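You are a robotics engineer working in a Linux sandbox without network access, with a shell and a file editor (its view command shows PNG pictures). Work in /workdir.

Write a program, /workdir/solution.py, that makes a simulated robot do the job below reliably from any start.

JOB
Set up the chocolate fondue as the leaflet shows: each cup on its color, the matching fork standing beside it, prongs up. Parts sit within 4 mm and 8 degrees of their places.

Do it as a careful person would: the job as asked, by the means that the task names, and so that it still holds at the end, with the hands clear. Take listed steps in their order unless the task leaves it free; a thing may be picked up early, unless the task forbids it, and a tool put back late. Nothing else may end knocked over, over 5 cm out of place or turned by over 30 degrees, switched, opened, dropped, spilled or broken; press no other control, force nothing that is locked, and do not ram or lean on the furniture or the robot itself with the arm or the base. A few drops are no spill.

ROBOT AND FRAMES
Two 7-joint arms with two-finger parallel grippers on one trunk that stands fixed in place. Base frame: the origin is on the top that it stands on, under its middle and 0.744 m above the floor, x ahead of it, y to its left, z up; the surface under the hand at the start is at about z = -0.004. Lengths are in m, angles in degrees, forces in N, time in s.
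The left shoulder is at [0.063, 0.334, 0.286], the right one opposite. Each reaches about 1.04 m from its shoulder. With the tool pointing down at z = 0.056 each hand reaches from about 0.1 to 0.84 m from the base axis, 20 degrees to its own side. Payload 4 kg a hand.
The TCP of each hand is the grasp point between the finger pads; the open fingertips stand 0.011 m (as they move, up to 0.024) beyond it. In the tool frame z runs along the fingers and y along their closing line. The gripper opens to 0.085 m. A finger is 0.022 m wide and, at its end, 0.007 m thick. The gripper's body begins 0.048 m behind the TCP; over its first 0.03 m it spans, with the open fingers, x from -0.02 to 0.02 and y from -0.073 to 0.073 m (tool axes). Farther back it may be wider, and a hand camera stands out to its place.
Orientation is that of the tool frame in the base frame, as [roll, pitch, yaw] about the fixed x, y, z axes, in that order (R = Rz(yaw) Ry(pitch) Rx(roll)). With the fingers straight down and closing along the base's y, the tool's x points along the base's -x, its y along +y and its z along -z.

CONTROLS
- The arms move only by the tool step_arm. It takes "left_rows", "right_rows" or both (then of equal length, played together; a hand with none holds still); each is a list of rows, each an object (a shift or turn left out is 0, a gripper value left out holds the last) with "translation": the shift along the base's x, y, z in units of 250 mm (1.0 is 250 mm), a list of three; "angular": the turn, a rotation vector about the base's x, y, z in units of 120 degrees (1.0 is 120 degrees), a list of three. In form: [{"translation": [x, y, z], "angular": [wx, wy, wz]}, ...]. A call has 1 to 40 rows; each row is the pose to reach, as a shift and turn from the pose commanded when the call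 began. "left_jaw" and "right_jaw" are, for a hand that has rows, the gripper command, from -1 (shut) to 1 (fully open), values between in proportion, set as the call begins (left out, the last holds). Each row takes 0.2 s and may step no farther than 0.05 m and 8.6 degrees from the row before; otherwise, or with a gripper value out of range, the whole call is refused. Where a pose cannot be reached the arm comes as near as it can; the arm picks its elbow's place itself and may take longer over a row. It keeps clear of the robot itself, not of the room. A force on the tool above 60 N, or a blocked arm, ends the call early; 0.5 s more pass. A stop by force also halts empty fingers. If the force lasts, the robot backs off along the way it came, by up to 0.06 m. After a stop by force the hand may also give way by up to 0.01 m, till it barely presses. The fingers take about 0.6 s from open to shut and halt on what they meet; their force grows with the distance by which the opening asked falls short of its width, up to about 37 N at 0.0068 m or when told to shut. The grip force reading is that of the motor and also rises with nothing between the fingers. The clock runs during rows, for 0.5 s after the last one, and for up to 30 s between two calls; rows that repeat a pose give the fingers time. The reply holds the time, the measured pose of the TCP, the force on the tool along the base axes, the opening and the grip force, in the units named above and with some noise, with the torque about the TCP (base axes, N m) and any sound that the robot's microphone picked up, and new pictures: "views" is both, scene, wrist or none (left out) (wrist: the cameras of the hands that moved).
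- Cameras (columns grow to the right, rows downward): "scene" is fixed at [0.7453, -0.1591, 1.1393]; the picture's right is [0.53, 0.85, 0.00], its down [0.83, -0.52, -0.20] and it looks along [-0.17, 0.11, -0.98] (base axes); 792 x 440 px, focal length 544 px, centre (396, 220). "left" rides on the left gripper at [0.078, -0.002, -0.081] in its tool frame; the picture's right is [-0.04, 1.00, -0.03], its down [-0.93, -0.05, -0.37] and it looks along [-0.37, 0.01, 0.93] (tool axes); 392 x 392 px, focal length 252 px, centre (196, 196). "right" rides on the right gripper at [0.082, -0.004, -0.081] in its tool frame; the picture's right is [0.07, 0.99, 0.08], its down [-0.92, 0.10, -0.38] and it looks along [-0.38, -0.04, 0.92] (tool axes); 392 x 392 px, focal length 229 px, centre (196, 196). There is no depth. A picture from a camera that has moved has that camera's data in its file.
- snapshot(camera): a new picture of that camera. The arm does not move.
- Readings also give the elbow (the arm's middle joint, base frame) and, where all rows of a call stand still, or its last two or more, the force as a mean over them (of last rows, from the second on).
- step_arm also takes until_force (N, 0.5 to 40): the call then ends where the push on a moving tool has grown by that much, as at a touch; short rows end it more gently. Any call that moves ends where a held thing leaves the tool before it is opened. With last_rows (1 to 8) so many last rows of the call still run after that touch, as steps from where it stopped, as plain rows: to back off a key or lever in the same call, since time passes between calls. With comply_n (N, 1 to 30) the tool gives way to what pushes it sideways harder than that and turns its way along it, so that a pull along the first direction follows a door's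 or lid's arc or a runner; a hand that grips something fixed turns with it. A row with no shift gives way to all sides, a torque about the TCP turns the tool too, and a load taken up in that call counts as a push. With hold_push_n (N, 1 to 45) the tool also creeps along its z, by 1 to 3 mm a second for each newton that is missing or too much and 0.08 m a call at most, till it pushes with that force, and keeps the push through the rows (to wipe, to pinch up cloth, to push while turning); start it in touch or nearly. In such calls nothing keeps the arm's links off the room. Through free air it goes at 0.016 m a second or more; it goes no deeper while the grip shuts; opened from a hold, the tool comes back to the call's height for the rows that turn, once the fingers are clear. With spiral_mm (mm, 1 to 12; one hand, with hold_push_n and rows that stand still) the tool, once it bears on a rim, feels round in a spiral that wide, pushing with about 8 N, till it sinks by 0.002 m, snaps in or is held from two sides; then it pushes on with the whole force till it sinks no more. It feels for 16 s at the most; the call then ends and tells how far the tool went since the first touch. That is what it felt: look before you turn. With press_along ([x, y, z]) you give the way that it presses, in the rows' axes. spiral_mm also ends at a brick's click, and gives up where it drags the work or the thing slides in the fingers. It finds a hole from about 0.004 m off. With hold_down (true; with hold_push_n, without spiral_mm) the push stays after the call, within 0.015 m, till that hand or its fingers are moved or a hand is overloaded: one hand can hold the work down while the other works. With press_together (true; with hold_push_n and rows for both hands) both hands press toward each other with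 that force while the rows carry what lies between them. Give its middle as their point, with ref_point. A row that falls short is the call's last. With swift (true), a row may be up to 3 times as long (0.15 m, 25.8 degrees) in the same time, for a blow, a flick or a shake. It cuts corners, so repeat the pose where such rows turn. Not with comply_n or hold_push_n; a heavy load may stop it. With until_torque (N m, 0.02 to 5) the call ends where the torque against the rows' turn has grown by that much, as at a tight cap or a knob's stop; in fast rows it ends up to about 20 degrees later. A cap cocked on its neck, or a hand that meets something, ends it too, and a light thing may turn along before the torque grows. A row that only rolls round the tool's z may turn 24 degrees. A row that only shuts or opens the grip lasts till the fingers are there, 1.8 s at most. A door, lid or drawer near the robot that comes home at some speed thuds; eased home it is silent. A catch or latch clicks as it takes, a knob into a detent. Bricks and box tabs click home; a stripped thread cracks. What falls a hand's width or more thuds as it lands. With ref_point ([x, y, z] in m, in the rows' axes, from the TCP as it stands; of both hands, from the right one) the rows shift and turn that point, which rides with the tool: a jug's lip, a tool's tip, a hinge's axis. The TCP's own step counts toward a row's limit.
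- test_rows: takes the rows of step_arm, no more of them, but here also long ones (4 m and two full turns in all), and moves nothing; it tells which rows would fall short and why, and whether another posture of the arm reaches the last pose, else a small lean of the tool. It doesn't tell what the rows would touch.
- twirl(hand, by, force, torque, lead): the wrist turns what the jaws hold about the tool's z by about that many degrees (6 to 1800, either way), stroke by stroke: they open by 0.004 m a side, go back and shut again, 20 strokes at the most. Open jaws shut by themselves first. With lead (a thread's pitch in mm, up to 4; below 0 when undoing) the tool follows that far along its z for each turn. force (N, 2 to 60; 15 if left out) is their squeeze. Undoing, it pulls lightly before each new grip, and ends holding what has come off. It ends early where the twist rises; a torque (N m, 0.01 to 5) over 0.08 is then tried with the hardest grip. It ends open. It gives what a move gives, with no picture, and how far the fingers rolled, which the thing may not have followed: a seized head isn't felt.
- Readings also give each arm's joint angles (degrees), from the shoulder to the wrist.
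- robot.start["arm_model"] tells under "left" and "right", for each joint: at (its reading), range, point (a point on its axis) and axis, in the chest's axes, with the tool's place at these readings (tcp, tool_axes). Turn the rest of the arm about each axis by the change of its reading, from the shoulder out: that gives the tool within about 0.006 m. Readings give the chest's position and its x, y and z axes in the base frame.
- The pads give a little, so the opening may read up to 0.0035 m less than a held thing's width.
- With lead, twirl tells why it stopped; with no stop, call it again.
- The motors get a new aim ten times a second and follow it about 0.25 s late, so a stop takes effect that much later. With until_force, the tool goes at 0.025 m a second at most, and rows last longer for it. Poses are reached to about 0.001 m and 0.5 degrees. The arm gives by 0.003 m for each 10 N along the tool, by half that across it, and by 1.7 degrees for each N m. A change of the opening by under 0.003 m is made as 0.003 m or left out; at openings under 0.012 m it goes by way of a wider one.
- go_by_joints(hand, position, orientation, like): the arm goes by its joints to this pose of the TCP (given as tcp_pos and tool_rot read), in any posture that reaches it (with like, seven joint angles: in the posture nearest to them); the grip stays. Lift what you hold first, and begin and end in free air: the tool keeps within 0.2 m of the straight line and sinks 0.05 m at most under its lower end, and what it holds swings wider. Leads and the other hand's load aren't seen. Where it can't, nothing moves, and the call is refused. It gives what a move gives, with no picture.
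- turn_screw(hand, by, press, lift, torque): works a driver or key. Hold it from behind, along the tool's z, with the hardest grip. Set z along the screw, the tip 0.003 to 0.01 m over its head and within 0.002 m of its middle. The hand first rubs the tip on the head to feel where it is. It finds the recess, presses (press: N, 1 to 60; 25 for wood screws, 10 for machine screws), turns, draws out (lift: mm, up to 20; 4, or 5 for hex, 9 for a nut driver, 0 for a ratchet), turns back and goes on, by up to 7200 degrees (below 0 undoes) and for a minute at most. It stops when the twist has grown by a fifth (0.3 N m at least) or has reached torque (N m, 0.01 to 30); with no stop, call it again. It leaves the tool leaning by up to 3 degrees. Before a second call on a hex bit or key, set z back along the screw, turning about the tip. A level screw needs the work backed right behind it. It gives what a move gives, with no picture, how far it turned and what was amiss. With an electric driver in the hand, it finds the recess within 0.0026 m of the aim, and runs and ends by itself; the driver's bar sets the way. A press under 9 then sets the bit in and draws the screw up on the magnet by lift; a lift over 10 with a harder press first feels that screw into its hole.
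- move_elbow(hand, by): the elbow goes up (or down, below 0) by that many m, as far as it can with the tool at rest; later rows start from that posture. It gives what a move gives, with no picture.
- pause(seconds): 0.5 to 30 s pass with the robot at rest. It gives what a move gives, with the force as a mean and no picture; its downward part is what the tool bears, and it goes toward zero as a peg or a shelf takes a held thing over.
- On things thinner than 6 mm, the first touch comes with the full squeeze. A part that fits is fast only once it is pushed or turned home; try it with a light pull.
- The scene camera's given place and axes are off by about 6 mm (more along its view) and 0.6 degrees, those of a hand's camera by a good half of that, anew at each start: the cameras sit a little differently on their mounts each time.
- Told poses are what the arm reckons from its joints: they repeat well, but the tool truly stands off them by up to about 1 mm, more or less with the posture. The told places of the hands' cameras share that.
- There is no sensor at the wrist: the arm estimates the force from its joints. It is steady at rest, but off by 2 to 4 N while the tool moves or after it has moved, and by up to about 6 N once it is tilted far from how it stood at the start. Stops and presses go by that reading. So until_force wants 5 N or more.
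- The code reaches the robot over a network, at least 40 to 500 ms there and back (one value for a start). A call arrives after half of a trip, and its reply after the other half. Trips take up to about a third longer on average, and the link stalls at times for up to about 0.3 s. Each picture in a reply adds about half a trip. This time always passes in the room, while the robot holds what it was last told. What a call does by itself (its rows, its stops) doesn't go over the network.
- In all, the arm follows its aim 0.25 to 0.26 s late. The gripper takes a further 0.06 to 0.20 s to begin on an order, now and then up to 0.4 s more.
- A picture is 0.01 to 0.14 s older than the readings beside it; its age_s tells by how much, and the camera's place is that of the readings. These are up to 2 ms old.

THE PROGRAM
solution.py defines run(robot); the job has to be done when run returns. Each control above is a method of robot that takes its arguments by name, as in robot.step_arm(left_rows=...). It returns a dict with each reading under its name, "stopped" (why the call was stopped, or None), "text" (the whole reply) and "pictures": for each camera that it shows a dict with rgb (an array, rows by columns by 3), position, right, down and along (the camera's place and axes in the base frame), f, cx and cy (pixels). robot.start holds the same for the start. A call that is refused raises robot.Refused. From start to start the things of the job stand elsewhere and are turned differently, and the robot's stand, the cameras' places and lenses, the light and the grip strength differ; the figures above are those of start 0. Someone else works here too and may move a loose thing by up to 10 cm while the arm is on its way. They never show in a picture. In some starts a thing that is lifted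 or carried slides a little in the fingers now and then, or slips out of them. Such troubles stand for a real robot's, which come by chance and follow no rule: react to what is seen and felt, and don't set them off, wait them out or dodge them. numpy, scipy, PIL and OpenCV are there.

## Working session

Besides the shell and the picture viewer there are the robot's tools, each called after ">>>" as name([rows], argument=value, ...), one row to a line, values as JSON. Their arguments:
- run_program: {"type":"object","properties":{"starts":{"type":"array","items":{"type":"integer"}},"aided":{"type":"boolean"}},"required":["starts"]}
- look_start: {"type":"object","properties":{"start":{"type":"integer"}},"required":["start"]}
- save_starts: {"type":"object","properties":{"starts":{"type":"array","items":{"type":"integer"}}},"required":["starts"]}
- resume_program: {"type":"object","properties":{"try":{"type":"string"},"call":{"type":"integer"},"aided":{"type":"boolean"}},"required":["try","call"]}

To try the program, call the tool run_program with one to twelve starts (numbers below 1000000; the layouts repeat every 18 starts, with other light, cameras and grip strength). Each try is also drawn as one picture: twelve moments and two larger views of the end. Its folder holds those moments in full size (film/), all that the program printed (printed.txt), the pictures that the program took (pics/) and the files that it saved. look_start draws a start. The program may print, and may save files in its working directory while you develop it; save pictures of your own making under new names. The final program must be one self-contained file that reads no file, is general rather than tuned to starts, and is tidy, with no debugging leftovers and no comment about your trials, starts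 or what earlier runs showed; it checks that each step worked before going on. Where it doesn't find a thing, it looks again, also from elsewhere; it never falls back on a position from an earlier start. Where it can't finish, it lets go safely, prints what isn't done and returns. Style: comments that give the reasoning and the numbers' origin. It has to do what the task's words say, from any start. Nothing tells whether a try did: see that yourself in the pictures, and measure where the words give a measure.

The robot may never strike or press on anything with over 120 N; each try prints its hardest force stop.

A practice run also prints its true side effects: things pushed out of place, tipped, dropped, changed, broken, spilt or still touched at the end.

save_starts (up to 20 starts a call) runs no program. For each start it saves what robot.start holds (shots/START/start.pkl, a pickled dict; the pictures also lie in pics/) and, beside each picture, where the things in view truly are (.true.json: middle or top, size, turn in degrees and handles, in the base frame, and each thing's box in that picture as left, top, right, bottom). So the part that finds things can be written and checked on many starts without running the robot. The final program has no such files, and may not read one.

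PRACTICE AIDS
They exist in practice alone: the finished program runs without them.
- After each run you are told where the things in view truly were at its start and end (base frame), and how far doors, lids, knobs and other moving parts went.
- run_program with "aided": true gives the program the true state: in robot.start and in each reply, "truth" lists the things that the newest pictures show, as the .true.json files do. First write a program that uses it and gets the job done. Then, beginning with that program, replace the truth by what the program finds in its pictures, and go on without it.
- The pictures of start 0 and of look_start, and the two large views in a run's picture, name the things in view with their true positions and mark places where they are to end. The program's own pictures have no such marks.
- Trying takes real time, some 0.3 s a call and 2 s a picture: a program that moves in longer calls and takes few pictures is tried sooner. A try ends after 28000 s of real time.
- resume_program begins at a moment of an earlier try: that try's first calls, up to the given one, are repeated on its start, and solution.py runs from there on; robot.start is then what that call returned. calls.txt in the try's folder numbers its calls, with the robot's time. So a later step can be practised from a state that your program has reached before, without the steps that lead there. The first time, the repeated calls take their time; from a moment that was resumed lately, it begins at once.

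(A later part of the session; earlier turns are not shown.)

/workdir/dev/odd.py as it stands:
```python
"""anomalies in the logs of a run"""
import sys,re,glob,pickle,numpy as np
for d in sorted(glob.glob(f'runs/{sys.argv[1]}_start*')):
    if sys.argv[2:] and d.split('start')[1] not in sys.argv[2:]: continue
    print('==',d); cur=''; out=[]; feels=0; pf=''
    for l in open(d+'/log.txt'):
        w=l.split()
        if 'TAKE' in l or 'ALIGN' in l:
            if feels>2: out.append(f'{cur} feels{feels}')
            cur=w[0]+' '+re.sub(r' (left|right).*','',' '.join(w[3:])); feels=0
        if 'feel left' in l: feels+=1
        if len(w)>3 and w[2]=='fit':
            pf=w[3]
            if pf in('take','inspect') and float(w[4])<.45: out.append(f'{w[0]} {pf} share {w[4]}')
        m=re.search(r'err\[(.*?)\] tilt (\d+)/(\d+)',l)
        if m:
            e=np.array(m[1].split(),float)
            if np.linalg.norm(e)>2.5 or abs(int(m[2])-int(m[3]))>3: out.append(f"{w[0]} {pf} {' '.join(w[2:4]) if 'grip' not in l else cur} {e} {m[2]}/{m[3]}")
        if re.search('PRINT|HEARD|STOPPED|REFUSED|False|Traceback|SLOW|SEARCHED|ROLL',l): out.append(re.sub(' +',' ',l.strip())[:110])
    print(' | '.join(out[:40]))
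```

```bash
cd /workdir && ls && ls dev && wc -l dev/p*_*.py && python3 dev/odd.py 016
```

```text
dev
pics
runs
shots
solution.py
start0
ba0.py
base0.py
cal.pkl
calls.py
ed.py
exp_base.py
lg.sh
meas.py
mk.sh
mont.py
moves.py
odd.py
off.py
ortho_all.py
p1_geom.py
p2_kin.py
p3_shapes.py
p4_arm.py
p5_view.py
p6_fit.py
p7_board.py
p8_kinds.py
p9_scene.py
pa_plan.py
pb_job.py
rec.py
replay.py
scene014_0.pkl
scene014_5.pkl
scene015_38.pkl
scene100.pkl
scene101.pkl
scene102.pkl
scene106.pkl
scene107.pkl
scene91.pkl
scene92.pkl
scene94.pkl
scene96.pkl
sh.py
st.py
t_cal.py
t_cup.py
t_dry.py
t_find.py
t_fix.py
t_leaf.py
t_plan.py
t_scene.py
t_shape.py
t_tray.py
x_collect.py
z_log.py
   87 dev/p1_geom.py
  107 dev/p2_kin.py
   89 dev/p3_shapes.py
  171 dev/p4_arm.py
  105 dev/p5_view.py
  182 dev/p6_fit.py
   75 dev/p7_board.py
   67 dev/p8_kinds.py
  266 dev/p9_scene.py
  107 dev/pa_plan.py
  303 dev/pb_job.py
 1559 total
== runs/016_start44
556 1000 PRINT The fondue is set up.
== runs/016_start45
67 find_leaflet orange cup [ 1.4 -1.4 -4.9] 0/0 | 67 find_leaflet green cup [ 1.6 -2.  -4.9] 0/0 | 90 take share 0.36 | 90 take orange cup [ 0.6 -2.  -4.9] 0/0 | 98 check_grip 84 orange cup [ 0.2  0.  -4.8] 0/1 | 103 check_grip 84 orange cup [ 0.5 -0.7 -4.7] 0/1 | 84 orange cup feels8 | 146 take green cup [-0.7 -1.6 -4.9] 0/0 | 153 check_grip 141 green cup [ 0.1 -1.  -4.4] 0/0 | 158 check_grip 141 green cup [-0.  -0.7 -5. ] 0/0 | 141 green cup feels4 | 188 take share 0.44 | 183 purple cup feels4 | 256 post feels3 | 430 red fork feels3 | 549 inspect green cup [ 0.5 -1.7  2.2] 1/0 | 549 inspect share 0.36 | 552 976 PRINT The fondue is set up.
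== runs/016_start46
234 inspect share 0.41 | 266 inspect post err[-3.4 [-3.4  1.1  0.9] 1/0 | 276 inspect share 0.40 | 399 green fork feels3 | 449 inspect yellow fork [ 1.  -2.5  0.9] 0/0 | 469 inspect red fork [ 0.2 -3.3  0.5] 0/0 | 530 align_prongs red fork [ 2.1 -1.8  0.2] 1/0 | 546 inspect orange cup [-1.  -1.4  2. ] 1/0 | 546 inspect yellow cup [-0.3 -2.   2.2] 0/0 | 549 1234 PRINT The fondue is set up.
== runs/016_start47
89 take share 0.42 | 249 inspect share 0.43 | 514 1072 PRINT The fondue is set up.
== runs/016_start48
139 take share 0.00 | 139 278 PRINT blue cup: it is no longer where it was | 175 362 SEARCHED blue cup [0.549 0.272 0.019] | 282 inspect share 0.44 | 360 708 SLOW dq50 dt5.2 off0 | 422 838 REFUSED go_by_joints it found no way there; nothing moved | 428 848 PRINT green fork: it found no way there; nothing moved | 465 936 SEARCHED green fork [ 0.59 -0.291 0.007] | 488 997 REFUSED go_by_joints it found no way there; nothing moved | 494 1008 PRINT green fork: it found no way there; nothing moved | 533 1107 SEARCHED green fork [ 0.59 -0.291 0.008] | 544 inspect red cup [0.4 0.  0. ] 4/0 | 683 inspect red cup [ 0.3  0.2 -0. ] 5/0 | 686 1419 PRINT The fondue is set up.
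== runs/016_start49
267 inspect share 0.34 | 321 blue fork feels6 | 445 take share 0.39 | 452 888 REFUSED go_by_joints it found no way there; nothing moved | 455 898 PRINT green fork: it found no way there; nothing moved | 491 978 SEARCHED green fork [ 0.487 -0.042 0.101] | 508 take share 0.00 | 508 1039 PRINT green fork: it is no longer where it was | 545 1124 SEARCHED green fork [ 0.487 -0.042 0.1 ] | 556 inspect orange cup [-0.1 -0.2  2.6] 1/0 | 556 inspect yellow cup [-0.  -0.6  2.6] 1/0 | 556 inspect yellow fork [-1.   2.  -2.2] 2/0 | 573 take share 0.00 | 573 1202 PRINT green fork: it is no longer where it was | 609 1276 SEARCHED green fork [ 0.487 -0.042 0.1 ] | 626 take share 0.00 | 626 1336 PRINT green fork: it is no longer where it was | 662 1414 SEARCHED green fork [ 0.487 -0.042 0.101] | 679 take share 0.00 | 679 1471 PRINT green fork: it is no longer where it was | 715 1553 SEARCHED green fork [ 0.487 -0.042 0.1 ] | 726 inspect yellow cup [-0.1 -0.8  2.4] 1/0 | 732 take share 0.00 | 732 1611 PRINT green fork: it is no longer where it was | 770 1696 SEARCHED green fork [ 0.487 -0.042 0.101] | 787 take share 0.00 | 787 1756 PRINT green fork: it is no longer where it was | 790 1763 PRINT Not done: green fork, red fork, blue fork's prongs, orange fork's prongs, purple fork's prongs,
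```

```bash
cd /workdir && cat dev/p1_geom.py dev/p2_kin.py dev/p3_shapes.py
```

```text
import collections
import copy
import itertools

import cv2
import numpy as np
from scipy import ndimage
from scipy.optimize import least_squares, linear_sum_assignment
from scipy.spatial.transform import Rotation

MM = 0.001
X, Y, Z = np.eye(3)
DOWN = np.diag([-1.0, 1.0, -1.0])  # the tool with its fingers down, closing along the base's y


# ---------------------------------------------------------------- geometry

def unit(v):
    v = np.asarray(v, float)
    return v / np.maximum(np.linalg.norm(v, axis=-1, keepdims=True), 1e-12)


def norm(v):
    return np.sqrt(np.einsum("...i,...i", v, v))


def wrap(degrees, period=360.0):
    return (degrees + period / 2) % period - period / 2


def turn(axis, degrees):
    return cv2.Rodrigues(unit(axis) * np.radians(degrees))[0]


def rotvec(matrix):
    """Rotation vector in degrees."""
    return Rotation.from_matrix(matrix).as_rotvec(degrees=True)


def heading(v):
    return float(np.degrees(np.arctan2(v[1], v[0])))


def spun(pose, degrees, point):
    """The pose turned about the vertical through the point."""
    return Pose(point, turn(Z, degrees)) @ pose.shifted(-np.asarray(point))


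def angle_between(a, b):
    return float(np.degrees(np.arccos(np.clip(unit(a) @ unit(b), -1, 1))))


def swing(a, b):
    """The smallest rotation that takes direction a to direction b."""
    axis = np.cross(a, b)
    if norm(axis) < 1e-9:
        axis = np.cross(a, X if abs(a[0]) < 0.9 else Y)
    return turn(axis, angle_between(a, b))


class Pose:
    """A rigid placement: pose @ pose chains two of them, pose(points) carries points along."""

    def __init__(self, p=(0, 0, 0), R=np.eye(3)):
        self.p, self.R = np.array(p, float), np.array(R, float)

    def __matmul__(self, other):
        return Pose(self.p + self.R @ other.p, self.R @ other.R)

    def __call__(self, points):
        return np.asarray(points) @ self.R.T + self.p

    def inverse(self):
        return Pose(-self.p @ self.R, self.R.T)

    def shifted(self, by):
        return Pose(self.p + by, self.R)

    def nudged(self, six):
        """Shifted by six[:3] (m) and turned by six[3:] (rad), along its own axes."""
        return self @ Pose(six[:3], cv2.Rodrigues(np.array(six[3:6], float))[0])

    @property
    def axis(self):
        return self.R[:, 2]


# ---------------------------------------------------------------- the arm's joints

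def about(axis, degrees):
    """A stack of rotations about the y or z axis."""
    c, s = np.cos(np.radians(degrees)), np.sin(np.radians(degrees))
    i, j, k = (2, 0, 1) if axis == "y" else (0, 1, 2)
    R = np.zeros(c.shape + (3, 3))
    R[..., i, i], R[..., i, j], R[..., j, i], R[..., j, j], R[..., k, k] = c, -s, s, c, 1
    return R


class Chain:
    """An arm as ball joint, elbow, ball joint, with the lengths and senses of its told model.

    This leaves out side offsets of about 1 cm. It only has to tell which poses are in reach and
    in which posture; the robot solves the exact angles itself."""

    SWIVELS = np.array([0.0, 20, -20, 40, -40, 60, -60])  # of the elbow, from straight up
    MARGINS = np.array([15.0, 10, 15, 6, 15, 9, 18])  # kept to the joints' limits, degrees
    LEAST_BEND = 24.0  # a straighter elbow makes small tool moves into large joint moves

    def __init__(self, model, chest):
        point, axis = chest(model["point"]), np.array(model["axis"]) @ chest.R.T
        tcp, at = chest(model["tcp"]), np.array(model["at"])
        self.shoulder = np.append(point[0, :2], point[1, 2])
        links = [point[3] - point[1], point[5] - point[3], tcp - point[5]]
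        self.upper, self.fore, self.hand = norm(links)
        self.sense = np.ones(7)
        self.sense[::2] = np.sign(np.sum(axis[::2] * np.array([Z] + links), axis=1))
        limits = np.array(model["range"])
        self.low, self.high = limits[:, 0] + self.MARGINS, limits[:, 1] - self.MARGINS
        self.low[3] = self.LEAST_BEND
        self.flange = np.eye(3)
        self.flange = self.forward(at)[3].T @ chest.R @ np.array(model["tool_axes"]).T

    def forward(self, q):
        """Elbow, wrist, TCP and tool rotation at these readings."""
        a = np.moveaxis(q * self.sense, -1, 0)
        R = about("z", a[0]) @ about("y", a[1])
        elbow = self.shoulder + self.upper * R[..., 2]
        R = R @ about("z", a[2]) @ about("y", a[3])
        wrist = elbow + self.fore * R[..., 2]
        R = R @ about("z", a[4]) @ about("y", a[5]) @ about("z", a[6]) @ self.flange
        return elbow, wrist, wrist + self.hand * R[..., 2], R

    def postures(self, p, R):
        """Joint angles [pose, swivel, 7] for stacked tool poses, and the degrees each has to spare."""
        reach = p - self.hand * R[..., 2] - self.shoulder
        d = norm(reach)[:, None, None]
        along = unit(reach)[:, None]
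        up = unit(Z - along * along[..., 2:])
        swivel = np.radians(self.SWIVELS)[:, None]
        out = up * np.cos(swivel) + np.cross(along, up) * np.sin(swivel)
        foot = (self.upper ** 2 - self.fore ** 2 + d ** 2) / (2 * d)
        upper = along * foot + out * np.sqrt(np.maximum(self.upper ** 2 - foot ** 2, 0))
        tool = (R @ self.flange.T)[:, None]
        frame, angles = np.eye(3), []
        for link in (upper, reach[:, None] - upper, np.broadcast_to(tool[..., 2], upper.shape)):
            v = (unit(link)[..., None, :] @ frame)[..., 0, :]
            angles += [np.degrees(np.arctan2(v[..., 1], v[..., 0])),
                       np.degrees(np.arccos(np.clip(v[..., 2], -1, 1)))]
            if len(angles) != 4:  # of a ball joint's two solutions, the one that is less twisted
                flip = np.abs(angles[-2]) > 120
                angles[-2:] = wrap(angles[-2] + 180 * flip), np.where(flip, -1, 1) * angles[-1]
            frame = frame @ about("z", angles[-2]) @ about("y", angles[-1])
        roll = np.swapaxes(frame, -1, -2) @ tool
        angles.append(np.degrees(np.arctan2(roll[..., 1, 0], roll[..., 0, 0])))
        q = np.stack(angles, -1) * self.sense
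        spare = np.minimum(q - self.low, self.high - q).min(-1)
        # With joint 6 near zero two axes line up, and joints 5 and 7 would whirl.
        return q, np.minimum(spare, np.abs(q[..., 5]) - 15)

    def easiest(self, p, R, drop=0.0):
        """For each pose, the best posture from which the tool can go straight down by drop.

        Also returns its strain: near 0 at ease, infinite out of reach."""
        (q, spare), (q_low, spare_low) = self.postures(p, R), self.postures(p - drop * Z, R)
        spare = np.min([spare, spare_low, 35 - np.abs(q_low - q).max(-1)], 0)
        strain = (self.SWIVELS / 50) ** 2 + np.sum((q[..., 2::2] / (90, 200, 150)) ** 2, -1)
        strain += 2 * np.exp(-np.abs(spare) / 8) + (q[..., 5] < 0)
        strain[spare < 0] = np.inf
        best = np.arange(len(p)), strain.argmin(1)
        return q[best], strain[best]

    def raised(self, pose, q, heights):
        """Pose and posture with the tool at least at each height, by the least moves of the joints."""
        error = pose.p - self.forward(q)[2]
        for height in heights:
            if height > pose.p[2] + 3 * MM:
                _, _, tcp, R = self.forward(q + np.eye(8, 7, -1))
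                marks = np.hstack([tcp, 0.15 * R[..., 0], 0.15 * R[..., 2]])
                slopes, rise = marks[1:] - marks[0], min(height - pose.p[2], 0.02)
                for _ in range(2):  # the second time without the joints that would pass their limits
                    move = np.linalg.solve(slopes @ slopes.T + 2e-7 * np.eye(7), slopes[:, 2] * rise)
                    slopes[np.where(move > 0, q > self.high, q < self.low)] = 0
                q = q + move
                pose = Pose(*self.forward(q)[2:]).shifted(error)
            yield pose, q

    def sweep(self, start, q_start, end, q_end):
        """Joints, TCPs and tool rotations on the straight way in joint space between two poses."""
        q = np.linspace(q_start, q_end, int(np.abs(q_end - q_start).max() / 2) + 3)
        _, _, p, R = self.forward(q)
        R[-1] = end.R
        return q, p + np.linspace(start.p - p[0], end.p - p[-1], len(q)), R


# ---------------------------------------------------------------- shapes

def circle(radius, z=0.0, count=32):
    a = (np.arange(count) + 0.5) * 2 * np.pi / count
    return np.stack([radius * np.cos(a), radius * np.sin(a), np.full(count, float(z))], 1)


class Solid:
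    """A rectangle (half sides) grown by a radius that follows a (height, radius) profile.

    With no rectangle that is a turned shape. With a wall it is hollow and open at both ends."""

    def __init__(self, profile, half=(0, 0), wall=0.0, bore=0.0, place=Pose()):
        self.heights, self.radii = np.array(profile, float).T
        self.half, self.wall, self.bore, self.place = np.append(half, 0), wall, bore, place
        self.points = np.vstack([self.ring(r, z) for z, r in profile])

    def scaled(self, by):
        return Solid(np.stack([self.heights, self.radii], 1) * by, self.half[:2] * by, self.wall * by,
                     self.bore * by, Pose(self.place.p * by, self.place.R))

    def ring(self, radius, z):
        ring = circle(radius, z)
        return self.place(ring + np.sign(circle(1)) * self.half)

    def skin(self, step=0.015):
        """Points all over its side, about a step apart."""
        low, high = self.heights[[0, -1]]
        rings = []
        for z in np.linspace(low, high, int((high - low) / step) + 2):
            ring = self.ring(np.interp(z, self.heights, self.radii), z)
            way = np.append(0, np.cumsum(norm(np.diff(ring, axis=0))))
            at = np.linspace(0, way[-1], int(way[-1] / step) + 5)
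            rings.append(np.stack([np.interp(at, way, column) for column in ring.T], 1))
        return np.vstack(rings)

    def distance(self, points):
        """From the surface; below 0 inside."""
        p = self.place.inverse()(points)
        corner = np.abs(p[..., :2]) - self.half[:2]
        out = norm(np.maximum(corner, 0)) + np.minimum(corner.max(-1), 0)
        out = out - np.interp(p[..., 2], self.heights, self.radii)
        if self.wall:
            out = np.maximum(out, -out - self.wall)
        if self.bore:
            out = np.maximum(out, self.bore - norm(p[..., :2]))
        over = np.maximum(self.heights[0] - p[..., 2], p[..., 2] - self.heights[-1])
        return np.hypot(np.maximum(out, 0), np.maximum(over, 0)) + np.minimum(np.maximum(out, over), 0)


def gaps(things, points, radii=0.0):
    """For each set of points or balls, its least distance from each thing; exact up to 4 cm."""
    columns = []
    for thing in things:
        gap = np.ones(points.shape[:-1])
        near = norm(points - thing.pose.p) - radii < thing.kind.extent + 0.04
        if near.any():
            gap[near] = thing.kind.distance(thing.pose.inverse()(points[near]))
        columns.append(np.min(gap - radii, -1))
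    return np.stack(columns, -1)


def fingertip(opening):
    """How far the tips stand beyond the TCP: 11 mm open, 24.5 mm shut, on links 57 mm long."""
    return np.sqrt(0.05715 ** 2 - (opening / 2 - 0.0055) ** 2) - 0.0326


def finger_balls(opening):
    """Rows of (x, y, z, radius) in the tool frame that fill both fingers and their linkages."""
    w, tip = opening / 2 / MM, fingertip(opening) / MM
    balls = [(x, w + 3.5, tip - 3.5, 3.5) for x in (-8, 0, 8)]
    balls += [(x, w + 6.5, tip - back, 6.5) for x in (-5.5, 0, 5.5) for back in (11, 19, 27, 35)]
    for t in np.linspace(0, 1, 4):
        y, z = (1 - t) * (w + 13) + t * 58, (1 - t) * (tip - 48) - t * 75
        balls += [(x, y, z, 13) for x in (-7, 7)]
    balls = np.array(balls) * MM
    return np.vstack([balls, balls * (1, -1, 1, 1)])


def hand_balls(camera):
    """The rest of the hand, 5 to 10 mm oversize: palm, body, wrist, back box, camera and bracket."""
    x, y, z = camera / MM
    return MM * np.array(
        [(0, side, -72, 24) for side in (-25, 0, 25)]
        + [(0, 0, -120, 46), (0, 0, -150, 46)] + [(0, 0, -back, 56) for back in (190, 230, 270, 310)]
        + [(-40, side, -back, 20) for side in (-15, 15) for back in (97, 112)]
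        + [(x + 4, y, z - 14, 27), (55, 0, -112, 20)])
```

```bash
cd /workdir && cat dev/p4_arm.py dev/p5_view.py
```

```text
# ---------------------------------------------------------------- one arm

class Trouble(Exception):
    """A step did not go as planned; the caller looks again and tries anew."""


def tool_rotation(spin, tilt=0.0):
    """Fingers down and the camera on the side opposite the heading spin; tilt leans them toward it."""
    return turn(Z, spin) @ turn(Y, -tilt) @ DOWN


def stacked(poses):
    return np.array([pose.p for pose in poses]), np.array([pose.R for pose in poses])


def subdivide(poses, step):
    """The way through these poses, the first left out, in steps that a row may take."""
    rows = []
    for a, b in zip(poses, poses[1:]):
        w = rotvec(b.R @ a.R.T)
        count = int(np.ceil(max(norm(b.p - a.p) / step, norm(w) / 8.0) - 1e-6))
        rows += [Pose(a.p + t * (b.p - a.p), turn(w, t * norm(w)) @ a.R)
                 for t in np.arange(1, count + 1) / max(count, 1)]
    return rows or poses[-1:]


class Arm:
    FULL_OPENING = 0.085
    TOUCH = 6.0  # N; the force reading wanders by up to 4 N
    ROOM = 0.018  # kept to everything on the way from place to place

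    def __init__(self, robot, side):
        self.robot, self.side = robot, side
        start = robot.start
        chest = Pose(start["chest position"], np.array(start["chest axes"]).T)
        self.chain = Chain(start["arm_model"][side], chest)
        self.mount_error = np.zeros(6)  # of its camera, as Pose.nudged takes it
        self.offset = np.zeros(3)  # makes its readings agree with the other arm's
        self.load = None  # what it holds, with its pose in the tool frame
        self.read(start)
        self.camera = self.pose.inverse()(start["pictures"][side]["position"])
        self.balls = hand_balls(self.camera)
        # Rows count from the commanded pose. Following that, rather than the reading, keeps the
        # arm's half millimetre of scatter from adding up.
        self.aim = self.pose
        outward = np.sign(self.chain.shoulder[1])
        self.home = Pose(self.chain.shoulder + (0.31, 0.21 * outward, 0.05), tool_rotation(180))
        # The other arm waits at its own home, inside an upright slab from its shoulder to its hand.
        slab = Kind("arm", MM, "any", [Solid([(0, 95), (500, 95)], half=(200, 0))])
        self.neighbour = Thing(slab, Pose((self.chain.shoulder + self.home.p) * (0.5, -0.5, 0.5),
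                                          turn(Z, -self.bearing(self.home.p))))

    def read(self, reply):
        def own(name):
            return np.array(reply[f"{self.side}_{name}"])

        rotation = Rotation.from_euler("xyz", own("tool_rot"), True).as_matrix()
        self.pose = Pose(own("tcp_pos") + self.offset, rotation)
        self.opening, self.joints = float(own("opening")), own("joint angles")

    def correct(self, mount_error, offset):
        self.pose, self.aim = (pose.shifted(offset - self.offset) for pose in (self.pose, self.aim))
        self.mount_error, self.offset = mount_error, offset

    def bearing(self, point):
        return heading(point - self.chain.shoulder)

    def picture(self):
        return View(self.robot.snapshot(camera=self.side)["pictures"][self.side], self)

    def play(self, rows, opening=None, **options):
        """Send these poses as rows. Returns why the robot stopped early, or None."""
        if opening is not None:
            options[self.side + "_jaw"] = float(np.clip(2 * opening / self.FULL_OPENING - 1, -1, 1))
        options[self.side + "_rows"] = [
            {"translation": ((row.p - self.aim.p) / 0.25).tolist(),
             "angular": (rotvec(row.R @ self.aim.R.T) / 120).tolist()} for row in rows]
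        reply = self.robot.step_arm(**options)
        self.read(reply)
        way = unit(rows[-1].p - self.aim.p)
        reached = self.aim.shifted(way * (way @ (self.pose.p - self.aim.p)))
        self.settle(reached if reply["stopped"] else rows[-1])
        return reply["stopped"]

    def settle(self, aim):
        """Take aim as the commanded pose, unless the reading shows that the arm is elsewhere."""
        off, turned = self.pose.p - aim.p, rotvec(self.pose.R @ aim.R.T)
        share = 0.2 if norm(off) < 3 * MM and norm(turned) < 1.5 else 1.0
        self.aim = Pose(aim.p + share * off, turn(turned, share * norm(turned)) @ aim.R)

    def move(self, *poses, step=0.04, opening=None):
        stopped = self.play(subdivide([self.aim, *poses], step), opening)
        if stopped:
            raise Trouble(stopped)

    def feel(self, pose):
        """Creep toward the pose until the tool meets something. Returns the way that is left."""
        way = unit(pose.p - self.aim.p)
        self.play(subdivide([self.aim, pose], 2 * MM), until_force=self.TOUCH)
        return float(way @ (pose.p - self.pose.p))

    def set_opening(self, opening):
        self.play([self.aim], opening)

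    def posture(self, pose, drop=0.0):
        return self.chain.easiest(*stacked([pose]), drop)[0][0]

    def go_by_joints(self, pose, like):
        """This takes no notice of the things on the table; travel() does."""
        angles = Rotation.from_matrix(pose.R).as_euler("xyz", True)
        try:
            reply = self.robot.go_by_joints(hand=self.side, position=(pose.p - self.offset).tolist(),
                                            orientation=angles.tolist(), like=like.tolist())
        except self.robot.Refused as refusal:
            raise Trouble(str(refusal)) from refusal
        self.read(reply)
        self.settle(pose)
        if reply["stopped"]:
            raise Trouble(reply["stopped"])

    def clearance(self, q, p, R, things, opening, load=None):
        """For stacked postures and tool poses, the gap from hand, forearm and load to each thing."""
        balls = [self.balls, finger_balls(opening)]
        if load is not None:
            balls.append(np.pad(load.pose(load.kind.skin), ((0, 0), (0, 1))))
        balls = np.vstack(balls)
        elbow, wrist = self.chain.forward(q)[0], p - self.chain.hand * R[..., 2]
        forearm = np.stack([wrist + t * (elbow - wrist) for t in np.linspace(0.2, 1, 5)], 1)
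        centres = np.hstack([p[:, None] + balls[:, :3] @ np.swapaxes(R, 1, 2), forearm])
        return gaps(things + [self.neighbour], centres, np.append(balls[:, 3], [0.065] * 5))

    def routes(self, start, end):
        """Lists of stations: up, across and down, ever higher; then by way of random postures."""
        heights = np.arange(min(start[0].p[2], end[0].p[2], 0.4), 0.45, 0.012)
        ups, overs = (list(self.chain.raised(*station, heights)) for station in (start, end))
        for up, over in zip(ups, overs):
            yield start, up, over, end
        random, at_ease = np.random.default_rng(0), self.posture(self.home)
        for k, m in random.integers(len(heights), size=(300, 2)):
            q = random.normal((ups[k][1] + overs[m][1] + at_ease) / 3, 20)
            q = np.clip(q, self.chain.low, self.chain.high)
            via = Pose(*self.chain.forward(q)[2:])
            if np.all(np.abs(via.p - (0.5, 0, 0.3)) < (0.25, 0.5, 0.2)):  # over the table
                yield start, ups[k], (via, q), overs[m], end

    def way_to(self, goal, things, drop):
        """The sweeps of the lowest clear way: a lost load then falls least."""
        best = -0.012, None  # where no way has all the room, a third of it will do
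        for stations in self.routes((self.aim, self.joints), (goal, self.posture(goal, drop))):
            legs = [self.chain.sweep(*a, *b) for a, b in zip(stations, stations[1:])]
            rise, *across, fall = (self.clearance(*leg, things, self.opening, self.load) for leg in legs)
            # Near its two ends the hand may stay as close to a thing as it is there.
            spare = min(np.vstack(across).min() - self.ROOM, *(
                3 * np.min(gap - np.minimum(gap[0] - 3 * MM, 6 * MM)) for gap in (rise, fall[::-1])))
            if spare >= 0:
                return legs
            best = max(best, (spare, legs), key=lambda way: way[0])
        if best[1] is None:
            raise Trouble("there is no clear way")
        return best[1]

    def travel(self, goal, things, drop=0.0):
        """The robot picks a way of its own for some long sweeps, so go 55 degrees at a time at most."""
        for q, p, R in self.way_to(goal, things, drop):
            hops = int(np.ceil(np.abs(q[-1] - q[0]).max() / 55))
            for k in np.linspace(0, len(q) - 1, hops + 1).round().astype(int)[1:]:
                self.go_by_joints(Pose(p[k], R[k]), q[k])
        if norm(self.pose.p - goal.p) > 5 * MM:
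            raise Trouble("the arm fell short")


# ---------------------------------------------------------------- pictures

def ramp(value, zero, one):
    return np.clip((value - zero) / (one - zero), 0, 1)


def sample(image, pixels):
    """The image's values at these (column, row) places, 0 outside it."""
    flat = pixels.reshape(-1, 2)
    grid = np.zeros((len(flat) // 256 + 1, 256, 2), np.float32)
    grid.reshape(-1, 2)[:len(flat)] = flat
    values = cv2.remap(image, grid, None, cv2.INTER_LINEAR).reshape((-1,) + image.shape[2:])
    return values[:len(flat)].reshape(pixels.shape[:-1] + image.shape[2:])


# Hue, its spread under colour casts, and least saturation. Wood has the hues of the warm three,
# but a saturation under 0.65.
COLOURS = {"red": (-2, 15, 0.6), "orange": (22, 10, 0.66), "yellow": (50, 16, 0.66),
           "green": (125, 40, 0.35), "blue": (218, 28, 0.4), "purple": (288, 35, 0.35)}


class View:
    """A hand camera's picture, with the means to go between it and the room."""

    def __init__(self, picture, arm):
        self.arm, self.opening = arm, arm.opening
        self.load = [Thing(arm.load.kind, arm.pose @ arm.load.pose)] if arm.load else []
        axes = np.array([picture["right"], picture["down"], picture["along"]]).T
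        self.told = Pose(picture["position"], axes)
        self.mount = arm.pose.shifted(-arm.offset).inverse() @ self.told
        self.f, self.centre = picture["f"], np.array([picture["cx"], picture["cy"]]) - 0.5
        self.rgb = cv2.GaussianBlur(np.asarray(picture["rgb"], np.float32), (0, 0), 0.7)
        self.take_calibration()

    def take_calibration(self):
        """Work out where the camera truly was, and which of its pixels the hand leaves free."""
        arm, (rows, columns) = self.arm, self.rgb.shape[:2]
        self.pose, self.tints = self.corrected(arm.mount_error, arm.offset), {}
        pixels = np.stack(np.meshgrid(np.arange(columns), np.arange(rows)), -1)
        rays = unit(np.dstack([(pixels - self.centre) / self.f, np.ones((rows, columns))]))
        self.free = np.ones((rows, columns), np.uint8)
        to_camera = self.mount.nudged(arm.mount_error).inverse()
        palm = arm.balls[:3] * (1, 1, 1, 1.2)
        for *centre, radius in np.vstack([finger_balls(self.opening), palm]):
            centre = to_camera(centre)
            self.free[rays @ centre > np.sqrt(centre @ centre - (radius + MM) ** 2)] = 0

    def corrected(self, mount_error, offset):
        return self.told.nudged(mount_error).shifted(offset)

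    def project(self, points, pose=None):
        local = (pose or self.pose).inverse()(points)
        return local[..., :2] / np.maximum(local[..., 2:], 0.01) * self.f + self.centre

    def tint(self, look):
        """For each pixel, from 0 to 255, how well it suits a colour or one of the other looks below."""
        if look not in self.tints:
            hue, saturation, value = cv2.split(cv2.cvtColor(self.rgb, cv2.COLOR_RGB2HSV))
            value = value / np.percentile(value[self.free > 0], 70)
            if look in COLOURS:
                middle, spread, vivid = COLOURS[look]
                tint = (ramp(np.abs(wrap(hue - middle)), spread + 3, spread - 3)
                        * ramp(saturation, vivid - 0.1, vivid + 0.05))
            elif look == "dark":
                tint = ramp(value, 0.65, 0.4) * ramp(saturation * value, 0.22, 0.1)
            elif look in ("grey", "pale"):
                tint = ramp(saturation, 0.55, 0.25)
            elif look == "wood":
                tint = ramp(np.abs(hue - 38), 22, 12) * ramp(np.abs(saturation - 0.5), 0.28, 0.15)
            else:
                tint = np.ones_like(value)
            self.tints[look] = (255 * tint).astype(np.uint8)
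        return self.tints[look]

    def border(self, look, inside, outside):
        """From 0 to 1, how well these pairs of pixels show the border of a thing with that look."""
        a, b = sample(self.rgb, inside), sample(self.rgb, outside)
        own, other = (sample(self.tint(look), pixels) / np.float32(255) for pixels in (inside, outside))
        if look == "pale":  # in any light, the wooden table is warmer in colour than steel or paper
            warmth = [(c[..., 0] - c[..., 2]) / (c.max(-1) + 1) for c in (a, b)]
            return own * ramp(warmth[1] - warmth[0], 0.03, 0.12)
        step = norm(np.maximum(b - a, 0) if look == "dark" else b - a)
        if look in ("grey", "any"):  # steel on steel shows only as a thin line
            step = np.maximum(step, norm(2 * sample(self.rgb, (inside + outside) / 2) - a - b))
        step = (step / (0.04 * norm(a + b) + 7)) ** 2  # 1 for a step that is just above the grain
        return step / (1 + step) * np.clip(own - 2 * np.maximum(other - own, 0), 0, 1)

    def uncovered(self, things, point=None):
        """The free pixels, less those of the things that are nearer to the camera than the point."""
        free = self.free.copy()
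        for thing in things:
            if 0.03 < (thing.centre - self.pose.p) @ self.pose.axis and (
                    point is None or norm(thing.centre - self.pose.p) < norm(point - self.pose.p)):
                for solid in thing.kind.solids:
                    pixels = self.project(thing.pose(solid.points)).round().astype(np.int32)
                    cv2.fillConvexPoly(free, cv2.convexHull(pixels), 0)
        return free

    def without(self, things):
        """The same picture with these things blanked out."""
        view = copy.copy(self)
        view.free = self.uncovered(things)
        return view
```

```bash
cd /workdir && cat dev/p6_fit.py dev/p7_board.py dev/p8_kinds.py
```

```text
# ---------------------------------------------------------------- finding things in pictures

def outline(points, pose, view, most=60):
    """Evenly spaced ones of these points on their silhouette, with its normals in the picture."""
    pixels = view.project(pose(points))
    hull = cv2.convexHull(pixels.astype(np.float32), returnPoints=False)[:, 0]
    hull = np.append(hull, hull[0])
    sides = np.diff(pixels[hull], axis=0)
    way = np.append(0, np.cumsum(norm(sides) + 1e-9))
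    count = int(np.clip(way[-1] / 2.5, 8, most))
    at = (np.arange(count) + 0.5) * way[-1] / count
    on = np.stack([np.interp(at, way, points[hull, k]) for k in range(3)], 1)
    return on, unit(sides[np.searchsorted(way, at) - 1])[:, ::-1] * (1, -1)


def likeness(features, pose, shifts, views, slack=2.0):
    """For each shift of the pose, the share of the features' outlines that the pictures show."""
    shown, visible = np.zeros(len(shifts)), np.full(len(shifts), 10.0)  # a glimpse proves little
    for view, (points, look) in itertools.product(views, features):
        on, normals = outline(points, pose, view, 28)
        pixels = view.project(pose(on) + shifts[:, None])
        free = sample(view.free, pixels)
        shown += np.sum(free * view.border(look, pixels - slack * normals, pixels + slack * normals), 1)
        visible += free.sum(1)
    return shown / visible


class Edges:
    """The edges that a picture shows across a thing's expected outline, up to reach pixels off."""

    def __init__(self, features, pose, view, free, reach):
        self.view, self.steps = view, np.arange(-reach, reach + 0.1, 0.5)
        columns = []
        for points, look in features:
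            on, normals = outline(points, pose, view)
            pixels = view.project(pose(on))
            seen = (sample(free, pixels - 2 * normals) & sample(free, pixels + 2 * normals)) > 0
            on, normals, pixels = on[seen], normals[seen], pixels[seen]
            n = normals[:, None]
            across = pixels[:, None] + n * self.steps[:, None]
            before, here, after = (norm(sample(view.rgb, across + n * (t + 1))
                                        - sample(view.rgb, across + n * (t - 1))) for t in (-0.5, 0, 0.5))
            weights = view.border(look, across - 2 * n, across + 2 * n) * (here > before) * (here >= after)
            summit = (after - before) / np.maximum(2 * here - before - after, 1e-3) / 4
            columns.append((on, pixels, normals, weights, self.steps + np.clip(summit, -0.25, 0.25)))
        self.points, self.pixels, self.normals, self.weights, self.offsets = map(np.vstack, zip(*columns))

    def moved(self, pose, camera=None):
        """How far outward each point of the outline lies with the thing at this pose."""
        return np.sum((self.view.project(pose(self.points), camera) - self.pixels) * self.normals, 1)

    def nearest(self, moved, width=1.2):
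        """Offset and weight of the best edge about that far outward of each point."""
        weights = self.weights * np.exp(-0.5 * ((self.offsets - moved[:, None]) / width) ** 4)
        best = np.arange(len(moved)), weights.argmax(1)
        return self.offsets[best], weights[best]


def fit(features, pose, views, spread, pivot, covers=()):
    """Lay the features' outlines on the pictures' edges. Returns the pose and the share that fits.

    spread is how far the pose may be off: three shifts (mm) along the pivot's axes and three
    turns (degrees) about them. covers are the pictures' usable pixels, if not all free ones."""
    spread = np.append(np.multiply(spread[:3], MM), np.radians(spread[3:]))
    covers = covers or [view.free for view in views]
    random = np.random.default_rng(0)

    def posed(x):
        return pivot.nudged(x[:6] * spread) @ pivot.inverse() @ pose

    def linearised(x, reach):
        edges = [Edges(features, posed(x), view, free, reach) for view, free in zip(views, covers)]
        slopes = [np.concatenate([e.moved(posed(x + 1e-3 * d)) for e in edges]) / 1e-3 for d in np.eye(7)]
        slopes[6] += 0.3  # a seventh unknown: blur makes an outline some tenths of a pixel wider
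        return edges, np.stack(slopes, 1)

    x = np.zeros(7)
    slopes = linearised(x, 1)[1] if views and features else []
    if len(slopes) < 8:
        return pose, 0.0

    # First a random search over the whole spread, since the nearest edge is often a wrong one.
    reach = int(np.clip(2.5 * norm(slopes).max(), 3, 40))
    edges, slopes = linearised(x, reach)
    table = np.pad(np.vstack([e.weights for e in edges]), ((0, 0), (4, 4)))
    table = ndimage.grey_dilation(table, structure=-np.abs(np.arange(-3.0, 4))[None] ** 2 / 12)
    tries = x[None]
    for width in (1.0, 0.4, 0.15, 0.05):
        tries = np.vstack([tries, np.resize(tries, (1500, 7)) + width * random.normal(size=(1500, 7))])
        column = np.clip(np.rint(2 * (tries @ slopes.T + reach) + 4), 0, table.shape[1] - 1).astype(int)
        merit = table[np.arange(len(table)), column].mean(1) - 0.008 * np.sum(tries ** 2, 1)
        tries = tries[np.argsort(-merit)[:12]]
    x = tries[0]

    # Then least squares. Neighbouring points err alike, so each counts as good to 1 pixel only.
    for _ in range(3):
        edges, slopes = linearised(x, 3)
        offsets, weights = np.hstack([e.nearest(np.full(len(e.points), 0.3 * x[6])) for e in edges])
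        weighted = slopes.T * weights
        x = x + np.linalg.solve(weighted @ slopes + np.eye(7), weighted @ (offsets - 0.3 * x[6]) - x)
    return posed(x), float(weights.sum() / (len(weights) + 4))


def best_views(views, point, most=6):
    """The nearest of the views that show this point."""
    showing = [view for view in views if sample(view.free, view.project(point))]
    return sorted(showing, key=lambda view: norm(view.pose.p - point))[:most]


def candidates(kind, attitude, spins, views, area, others, count):
    """Sweep a thing in this attitude over the area. Returns its likeliest distinct poses."""
    step = kind.grid
    xs, ys = (np.arange(low, high, step) for low, high in zip(*area))
    places = np.stack(np.meshgrid(xs, ys, [0.0]), -1).reshape(-1, 3)
    tinted, visible = np.zeros((2, len(places)))
    for view, point in itertools.product(views, attitude(kind.core)):
        pixels = view.project(places + point)
        tinted += sample(view.tint(kind.look) * view.free, pixels) / 255
        visible += sample(view.free, pixels)
    # One picture alone can't tell a thing on the table from one on the floor far behind it.
    places = places[tinted > np.maximum(0.4 * visible, 1.1 * len(kind.core))]
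    foot = attitude(kind.middle) * (1, 1, 0) + Z * attitude.p[2]
    places = places[gaps(others, (places + foot + Z * 4 * MM)[:, None]).min(1) > 0]

    # Within a tile of 20 grid steps a thing shows a camera much the same silhouette.
    tiles = np.floor(places / (20 * step)) @ (1, 1000, 0)
    found = []
    for tile in np.unique(tiles):
        here = places[tiles == tile]
        middle = here.mean(0)
        near = best_views(views, attitude(kind.middle) + middle)
        for spin in spins:
            pose = Pose(middle, turn(Z, spin)) @ attitude
            merit = likeness(kind.features, pose, here - middle, near, step / (1.4 * MM))
            found += [(merit[k], pose.shifted(here[k] - middle)) for k in np.argsort(-merit)[:12]]
    distinct = []
    for _, pose in sorted(found, key=lambda f: -f[0]):
        if all(norm(pose(kind.middle) - other(kind.middle)) > 4 * step for other in distinct):
            distinct.append(pose)
            if len(distinct) == count:
                break
    return distinct


def find(kind, attitude, views, area, others, count=5):
    """Where things of this kind may stand or lie in this attitude, as (share that fits, pose)."""
    leaning = abs(attitude.axis[2]) < 0.99
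    period = 360 if leaning else kind.period
    stride = np.degrees(1.2 * kind.grid / norm(kind.solids[0].points - kind.middle).max())
    loose = 0.7 * kind.grid / MM
    found = []
    for pose in candidates(kind, attitude, np.arange(0, period or 1, stride), views, area, others, count):
        near = best_views(views, pose(kind.middle))
        spread = loose, loose, 2, 0, 0, stride * bool(period)
        pose, share = fit(kind.features, pose, near, spread, Pose(pose(kind.middle)))
        if kind.pointer:
            if kind.name == "pot":
                ways = [pose @ Pose(R=turn(Z, spin)) for spin in range(0, 360, 2)]
            else:
                ways = [pose, pose @ Pose(2 * kind.middle, turn(Y, 180))]
            pose = max(ways, key=lambda way: likeness(kind.pointer, way, np.zeros((1, 3)), near, 1.3))
            spread = 4, 4, 0.5, 0, 0, 3
            pose = fit(kind.features + kind.pointer, pose, near, spread, Pose(pose(kind.middle)))[0]
        if len(near) > 1 and gaps(others, pose(kind.middle)[None]).min() > 0:
            found.append((share, pose))
    return sorted(found, key=lambda f: -f[0])


def find_tray(views, area, table):
    """Trays differ by some centimetres, so find a usual one and then try other lengths and widths."""
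    found, usual = [(0, None)], np.array([147.0, 112.0])
    for _, pose in find(tray(usual), table.pose, views, area, [table], 4)[:2]:
        half, near = usual, best_views(views, pose.p)
        for step in ((3, 0), (0, 3), (1, 0), (0, 1)):
            sizes = half + np.outer(range(-4, 5), step)
            fits = [fit(tray(size).features, pose, near, (7, 7, 0, 0, 0, 1), pose) for size in sizes]
            best = np.argmax([share for _, share in fits])
            half, (pose, share) = sizes[best], fits[best]
        found.append((share, Thing(tray(half), Pose((*pose.p[:2], table.pose.p[2]), pose.R))))
    return max(found, key=lambda f: f[0])


# ---------------------------------------------------------------- the board

# Places on the board's top from its middle, in mm at full size. Its x runs along it.
WELLS = np.array([(end * 111.6, side * 64, 0) for end in (-1, 1) for side in (1, 0, -1)])
FORK_HOLES = np.array([(end * 161, side * 64, 0) for end in (-1, 1) for side in (1, 0, -1)])
POST_HOLES = np.array([(end * 46, side * 46, 0) for end in (-1, 1) for side in (1, -1)])


def hole_features(size, holes=np.vstack([FORK_HOLES, POST_HOLES])):
    return [((circle(6.2) + hole) * size, "dark") for hole in holes]


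def locate_board(views, area, heights, size):
    """Find the six spots of colour, each at its height. Returns a rough pose, their order and the merit."""
    step = 4 * MM
    xs, ys = (np.arange(low, high, step) for low, high in zip(*area))
    places = np.stack(np.meshgrid(xs, ys, [0.0], indexing="ij"), -1)[:, :, 0]
    tints, visible = np.zeros((2, len(COLOURS)) + places.shape[:2])
    for view, (k, colour) in itertools.product(views, enumerate(COLOURS)):
        pixels = view.project(places + heights[colour] * Z)
        tints[k] += sample(view.tint(colour) * view.free, pixels) / 255
        visible[k] += sample(view.free, pixels)
    # A spot is 7 steps across, with other colours around it.
    spots = ndimage.uniform_filter(tints / (visible + 0.1), (1, 7, 7))
    spots = spots - ndimage.uniform_filter(spots, (1, 17, 17))
    any_spot, found = spots.max(0), []
    for spin in np.arange(0, 180, 1.5):
        cells = np.rint(WELLS * size @ turn(Z, spin).T / step).astype(int)[:, :2]
        merit = np.mean([np.roll(any_spot, -cell, (0, 1)) for cell in cells], 0)
        at = np.unravel_index(merit.argmax(), merit.shape)
        found.append((merit[at], Pose(places[at], turn(Z, spin)), (cells + at) % merit.shape))
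    merit, pose, cells = max(found, key=lambda f: f[0])
    order = linear_sum_assignment(-spots[:, cells[:, 0], cells[:, 1]].T)[1]
    colours = [list(COLOURS)[k] for k in order]
    if WELLS[colours.index("yellow"), 1] > 0:  # the leaflet has the pot's handle on yellow's side
        pose, colours = spun(pose, 180, pose.p), colours[::-1]
    return pose, colours, merit


def calibrate(arms, views, board, size):
    """From the board's holes in many pictures: its pose, the set's size and the cameras' errors.

    Returns the pose, the size and the share of the holes' outlines that then fit."""
    def unpack(x):
        offsets = np.zeros(3), x[17:20]
        return (board.nudged([*x[:3], 0, 0, x[3]]), 1 + x[4],
                {arm: (x[5 + 6 * k:11 + 6 * k], offsets[k]) for k, arm in enumerate(arms)})

    def misfit(x):
        pose, scale, errors = unpack(x)
        pose = Pose(pose.p, pose.R * scale)
        return np.concatenate([x / prior] + [
            (e.moved(pose, e.view.corrected(*errors[e.view.arm])) - offsets) * np.sqrt(weights)
            for e, offsets, weights in matches])

    prior = np.array([0.02] * 3 + [0.1, 0.1] + ([0.004] * 3 + [0.007] * 3) * 2 + [0.001] * 3)
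    features, x = hole_features(size), np.zeros(20)
    for spread in ((5, 5, 8, 0.5, 0.5, 2), (1, 1, 1, 0.2, 0.2, 0.3)):
        pose, scale, _ = unpack(x)
        matches = []
        for view in best_views(views, pose.p, len(views)):
            own, share = fit(features, Pose(pose.p, pose.R * scale), [view], spread, pose)
            if share > 0.4:
                edges = Edges(features, own, view, view.free, 3)
                matches.append((edges, *edges.nearest(edges.moved(own))))
        x = least_squares(misfit, x, loss="cauchy", x_scale=prior).x
        pose, scale, errors = unpack(x)
        for arm in arms:
            arm.correct(*errors[arm])
        for view in views:
            view.take_calibration()
    residuals = np.abs(misfit(x)[len(x):])
    return pose, size * scale, np.sum(residuals < 1) / (len(residuals) + 200)


# ---------------------------------------------------------------- the things of the set

class Kind:
    """The shape and looks of one sort of thing. Its frame stands on the middle of its foot.

    Figures are given in mm at full size; size is the length of such a millimetre in this set.
    The first solid's silhouette and the rims find the thing; a second solid tells which way it
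    points, out of the ways that the first leaves open."""

    def __init__(self, name, size, look, solids, rims=(), core=0, period=0, grid=3):
        self.name, self.size, self.look, self.grid = name, size, look, grid * MM
        self.period = period  # the span of headings that need telling apart; 0 if it is round
        self.solids = [solid.scaled(size) for solid in solids]
        body = self.solids[0]
        self.features = [(body.points, look)]
        self.features += [(circle(r, z) * size, look if look in COLOURS else "any") for r, z in rims]
        self.pointer = [(solid.points, "any") for solid in self.solids[1:2]]
        self.middle = (body.points.min(0) + body.points.max(0)) / 2
        self.core = self.middle + circle(core * size, 0, 6 if core else 1)  # these show its look
        self.skin = np.vstack([solid.skin() for solid in self.solids])
        self.extent, self.height = norm(self.skin).max(), self.skin[:, 2].max()

    def distance(self, points):
        return np.min([solid.distance(points) for solid in self.solids], 0)


class Thing:
    def __init__(self, kind, pose):
        self.kind, self.pose = kind, pose

    @property
    def centre(self):
        return self.pose(self.kind.middle)


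def tray(half):
    return Kind("tray", MM, "pale", [Solid([(0, 8), (13.5, 14)], half=half, wall=5)],
                core=90, period=180, grid=10)


def catalogue(size):
    handle = Pose((0, -52, 45), turn(X, 88))
    sheet = Pose(5 * Z, turn(Y, 60)) @ Pose((-148, 0, 0))
    kinds = [
        Kind("table", MM, "any", [Solid([(-50, 0), (0, 0)], half=(2000, 2000))]),
        Kind("board", size, "any", [Solid([(-24, 10), (0, 10)], half=(170, 90))]),
        Kind("pillar", MM, "any", [Solid([(0, 65), (360, 75)])]),
        Kind("leaflet", MM, "pale", [Solid([(-3, 1), (0, 1)], half=(148, 210), place=sheet)],
             period=90, grid=15),
        Kind("block", size, "wood", [Solid([(0, 4), (16, 4)], half=(32, 32))], period=90),
        Kind("holder", size, "grey", [Solid([(0, 23), (17, 23)])], rims=[(23.2, 16.5), (20.1, 16.5)]),
        Kind("tea light", size, "grey", [Solid([(0, 19), (15.6, 19)])], rims=[(19, 15.6)]),
        Kind("post", size, "dark", [Solid([(0, 6), (73, 6), (74, 3.2), (81, 3.2), (84, 1.5)])], grid=2.5),
        Kind("rest", size, "dark", [Solid([(0, 9), (8, 9)], half=(49, 49), bore=37)],
             rims=[(37, 8)], core=47, period=90),
        Kind("pot", size, "grey", [Solid([(0, 34), (8, 37), (9, 48), (14, 51.5), (62, 53)], wall=5),
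                                   Solid([(0, 9), (51, 10.5)], place=handle)], rims=[(53, 62), (49, 62)]),
    ]
    for colour in COLOURS:
        kinds.append(Kind(colour + " cup", size, colour, [Solid([(0, 19.9), (35, 25.5), (36, 24.7)])],
                          rims=[(23, 36)]))
        kinds.append(Kind(colour + " fork", size, colour, [
            Solid([(0, 4.9), (1, 5.9), (84, 5.9), (85, 4.9)]), Solid([(85, 1.3), (160, 1.3)]),
            Solid([(160, 4), (190, 4)])]))
    return {kind.name: kind for kind in kinds}
```

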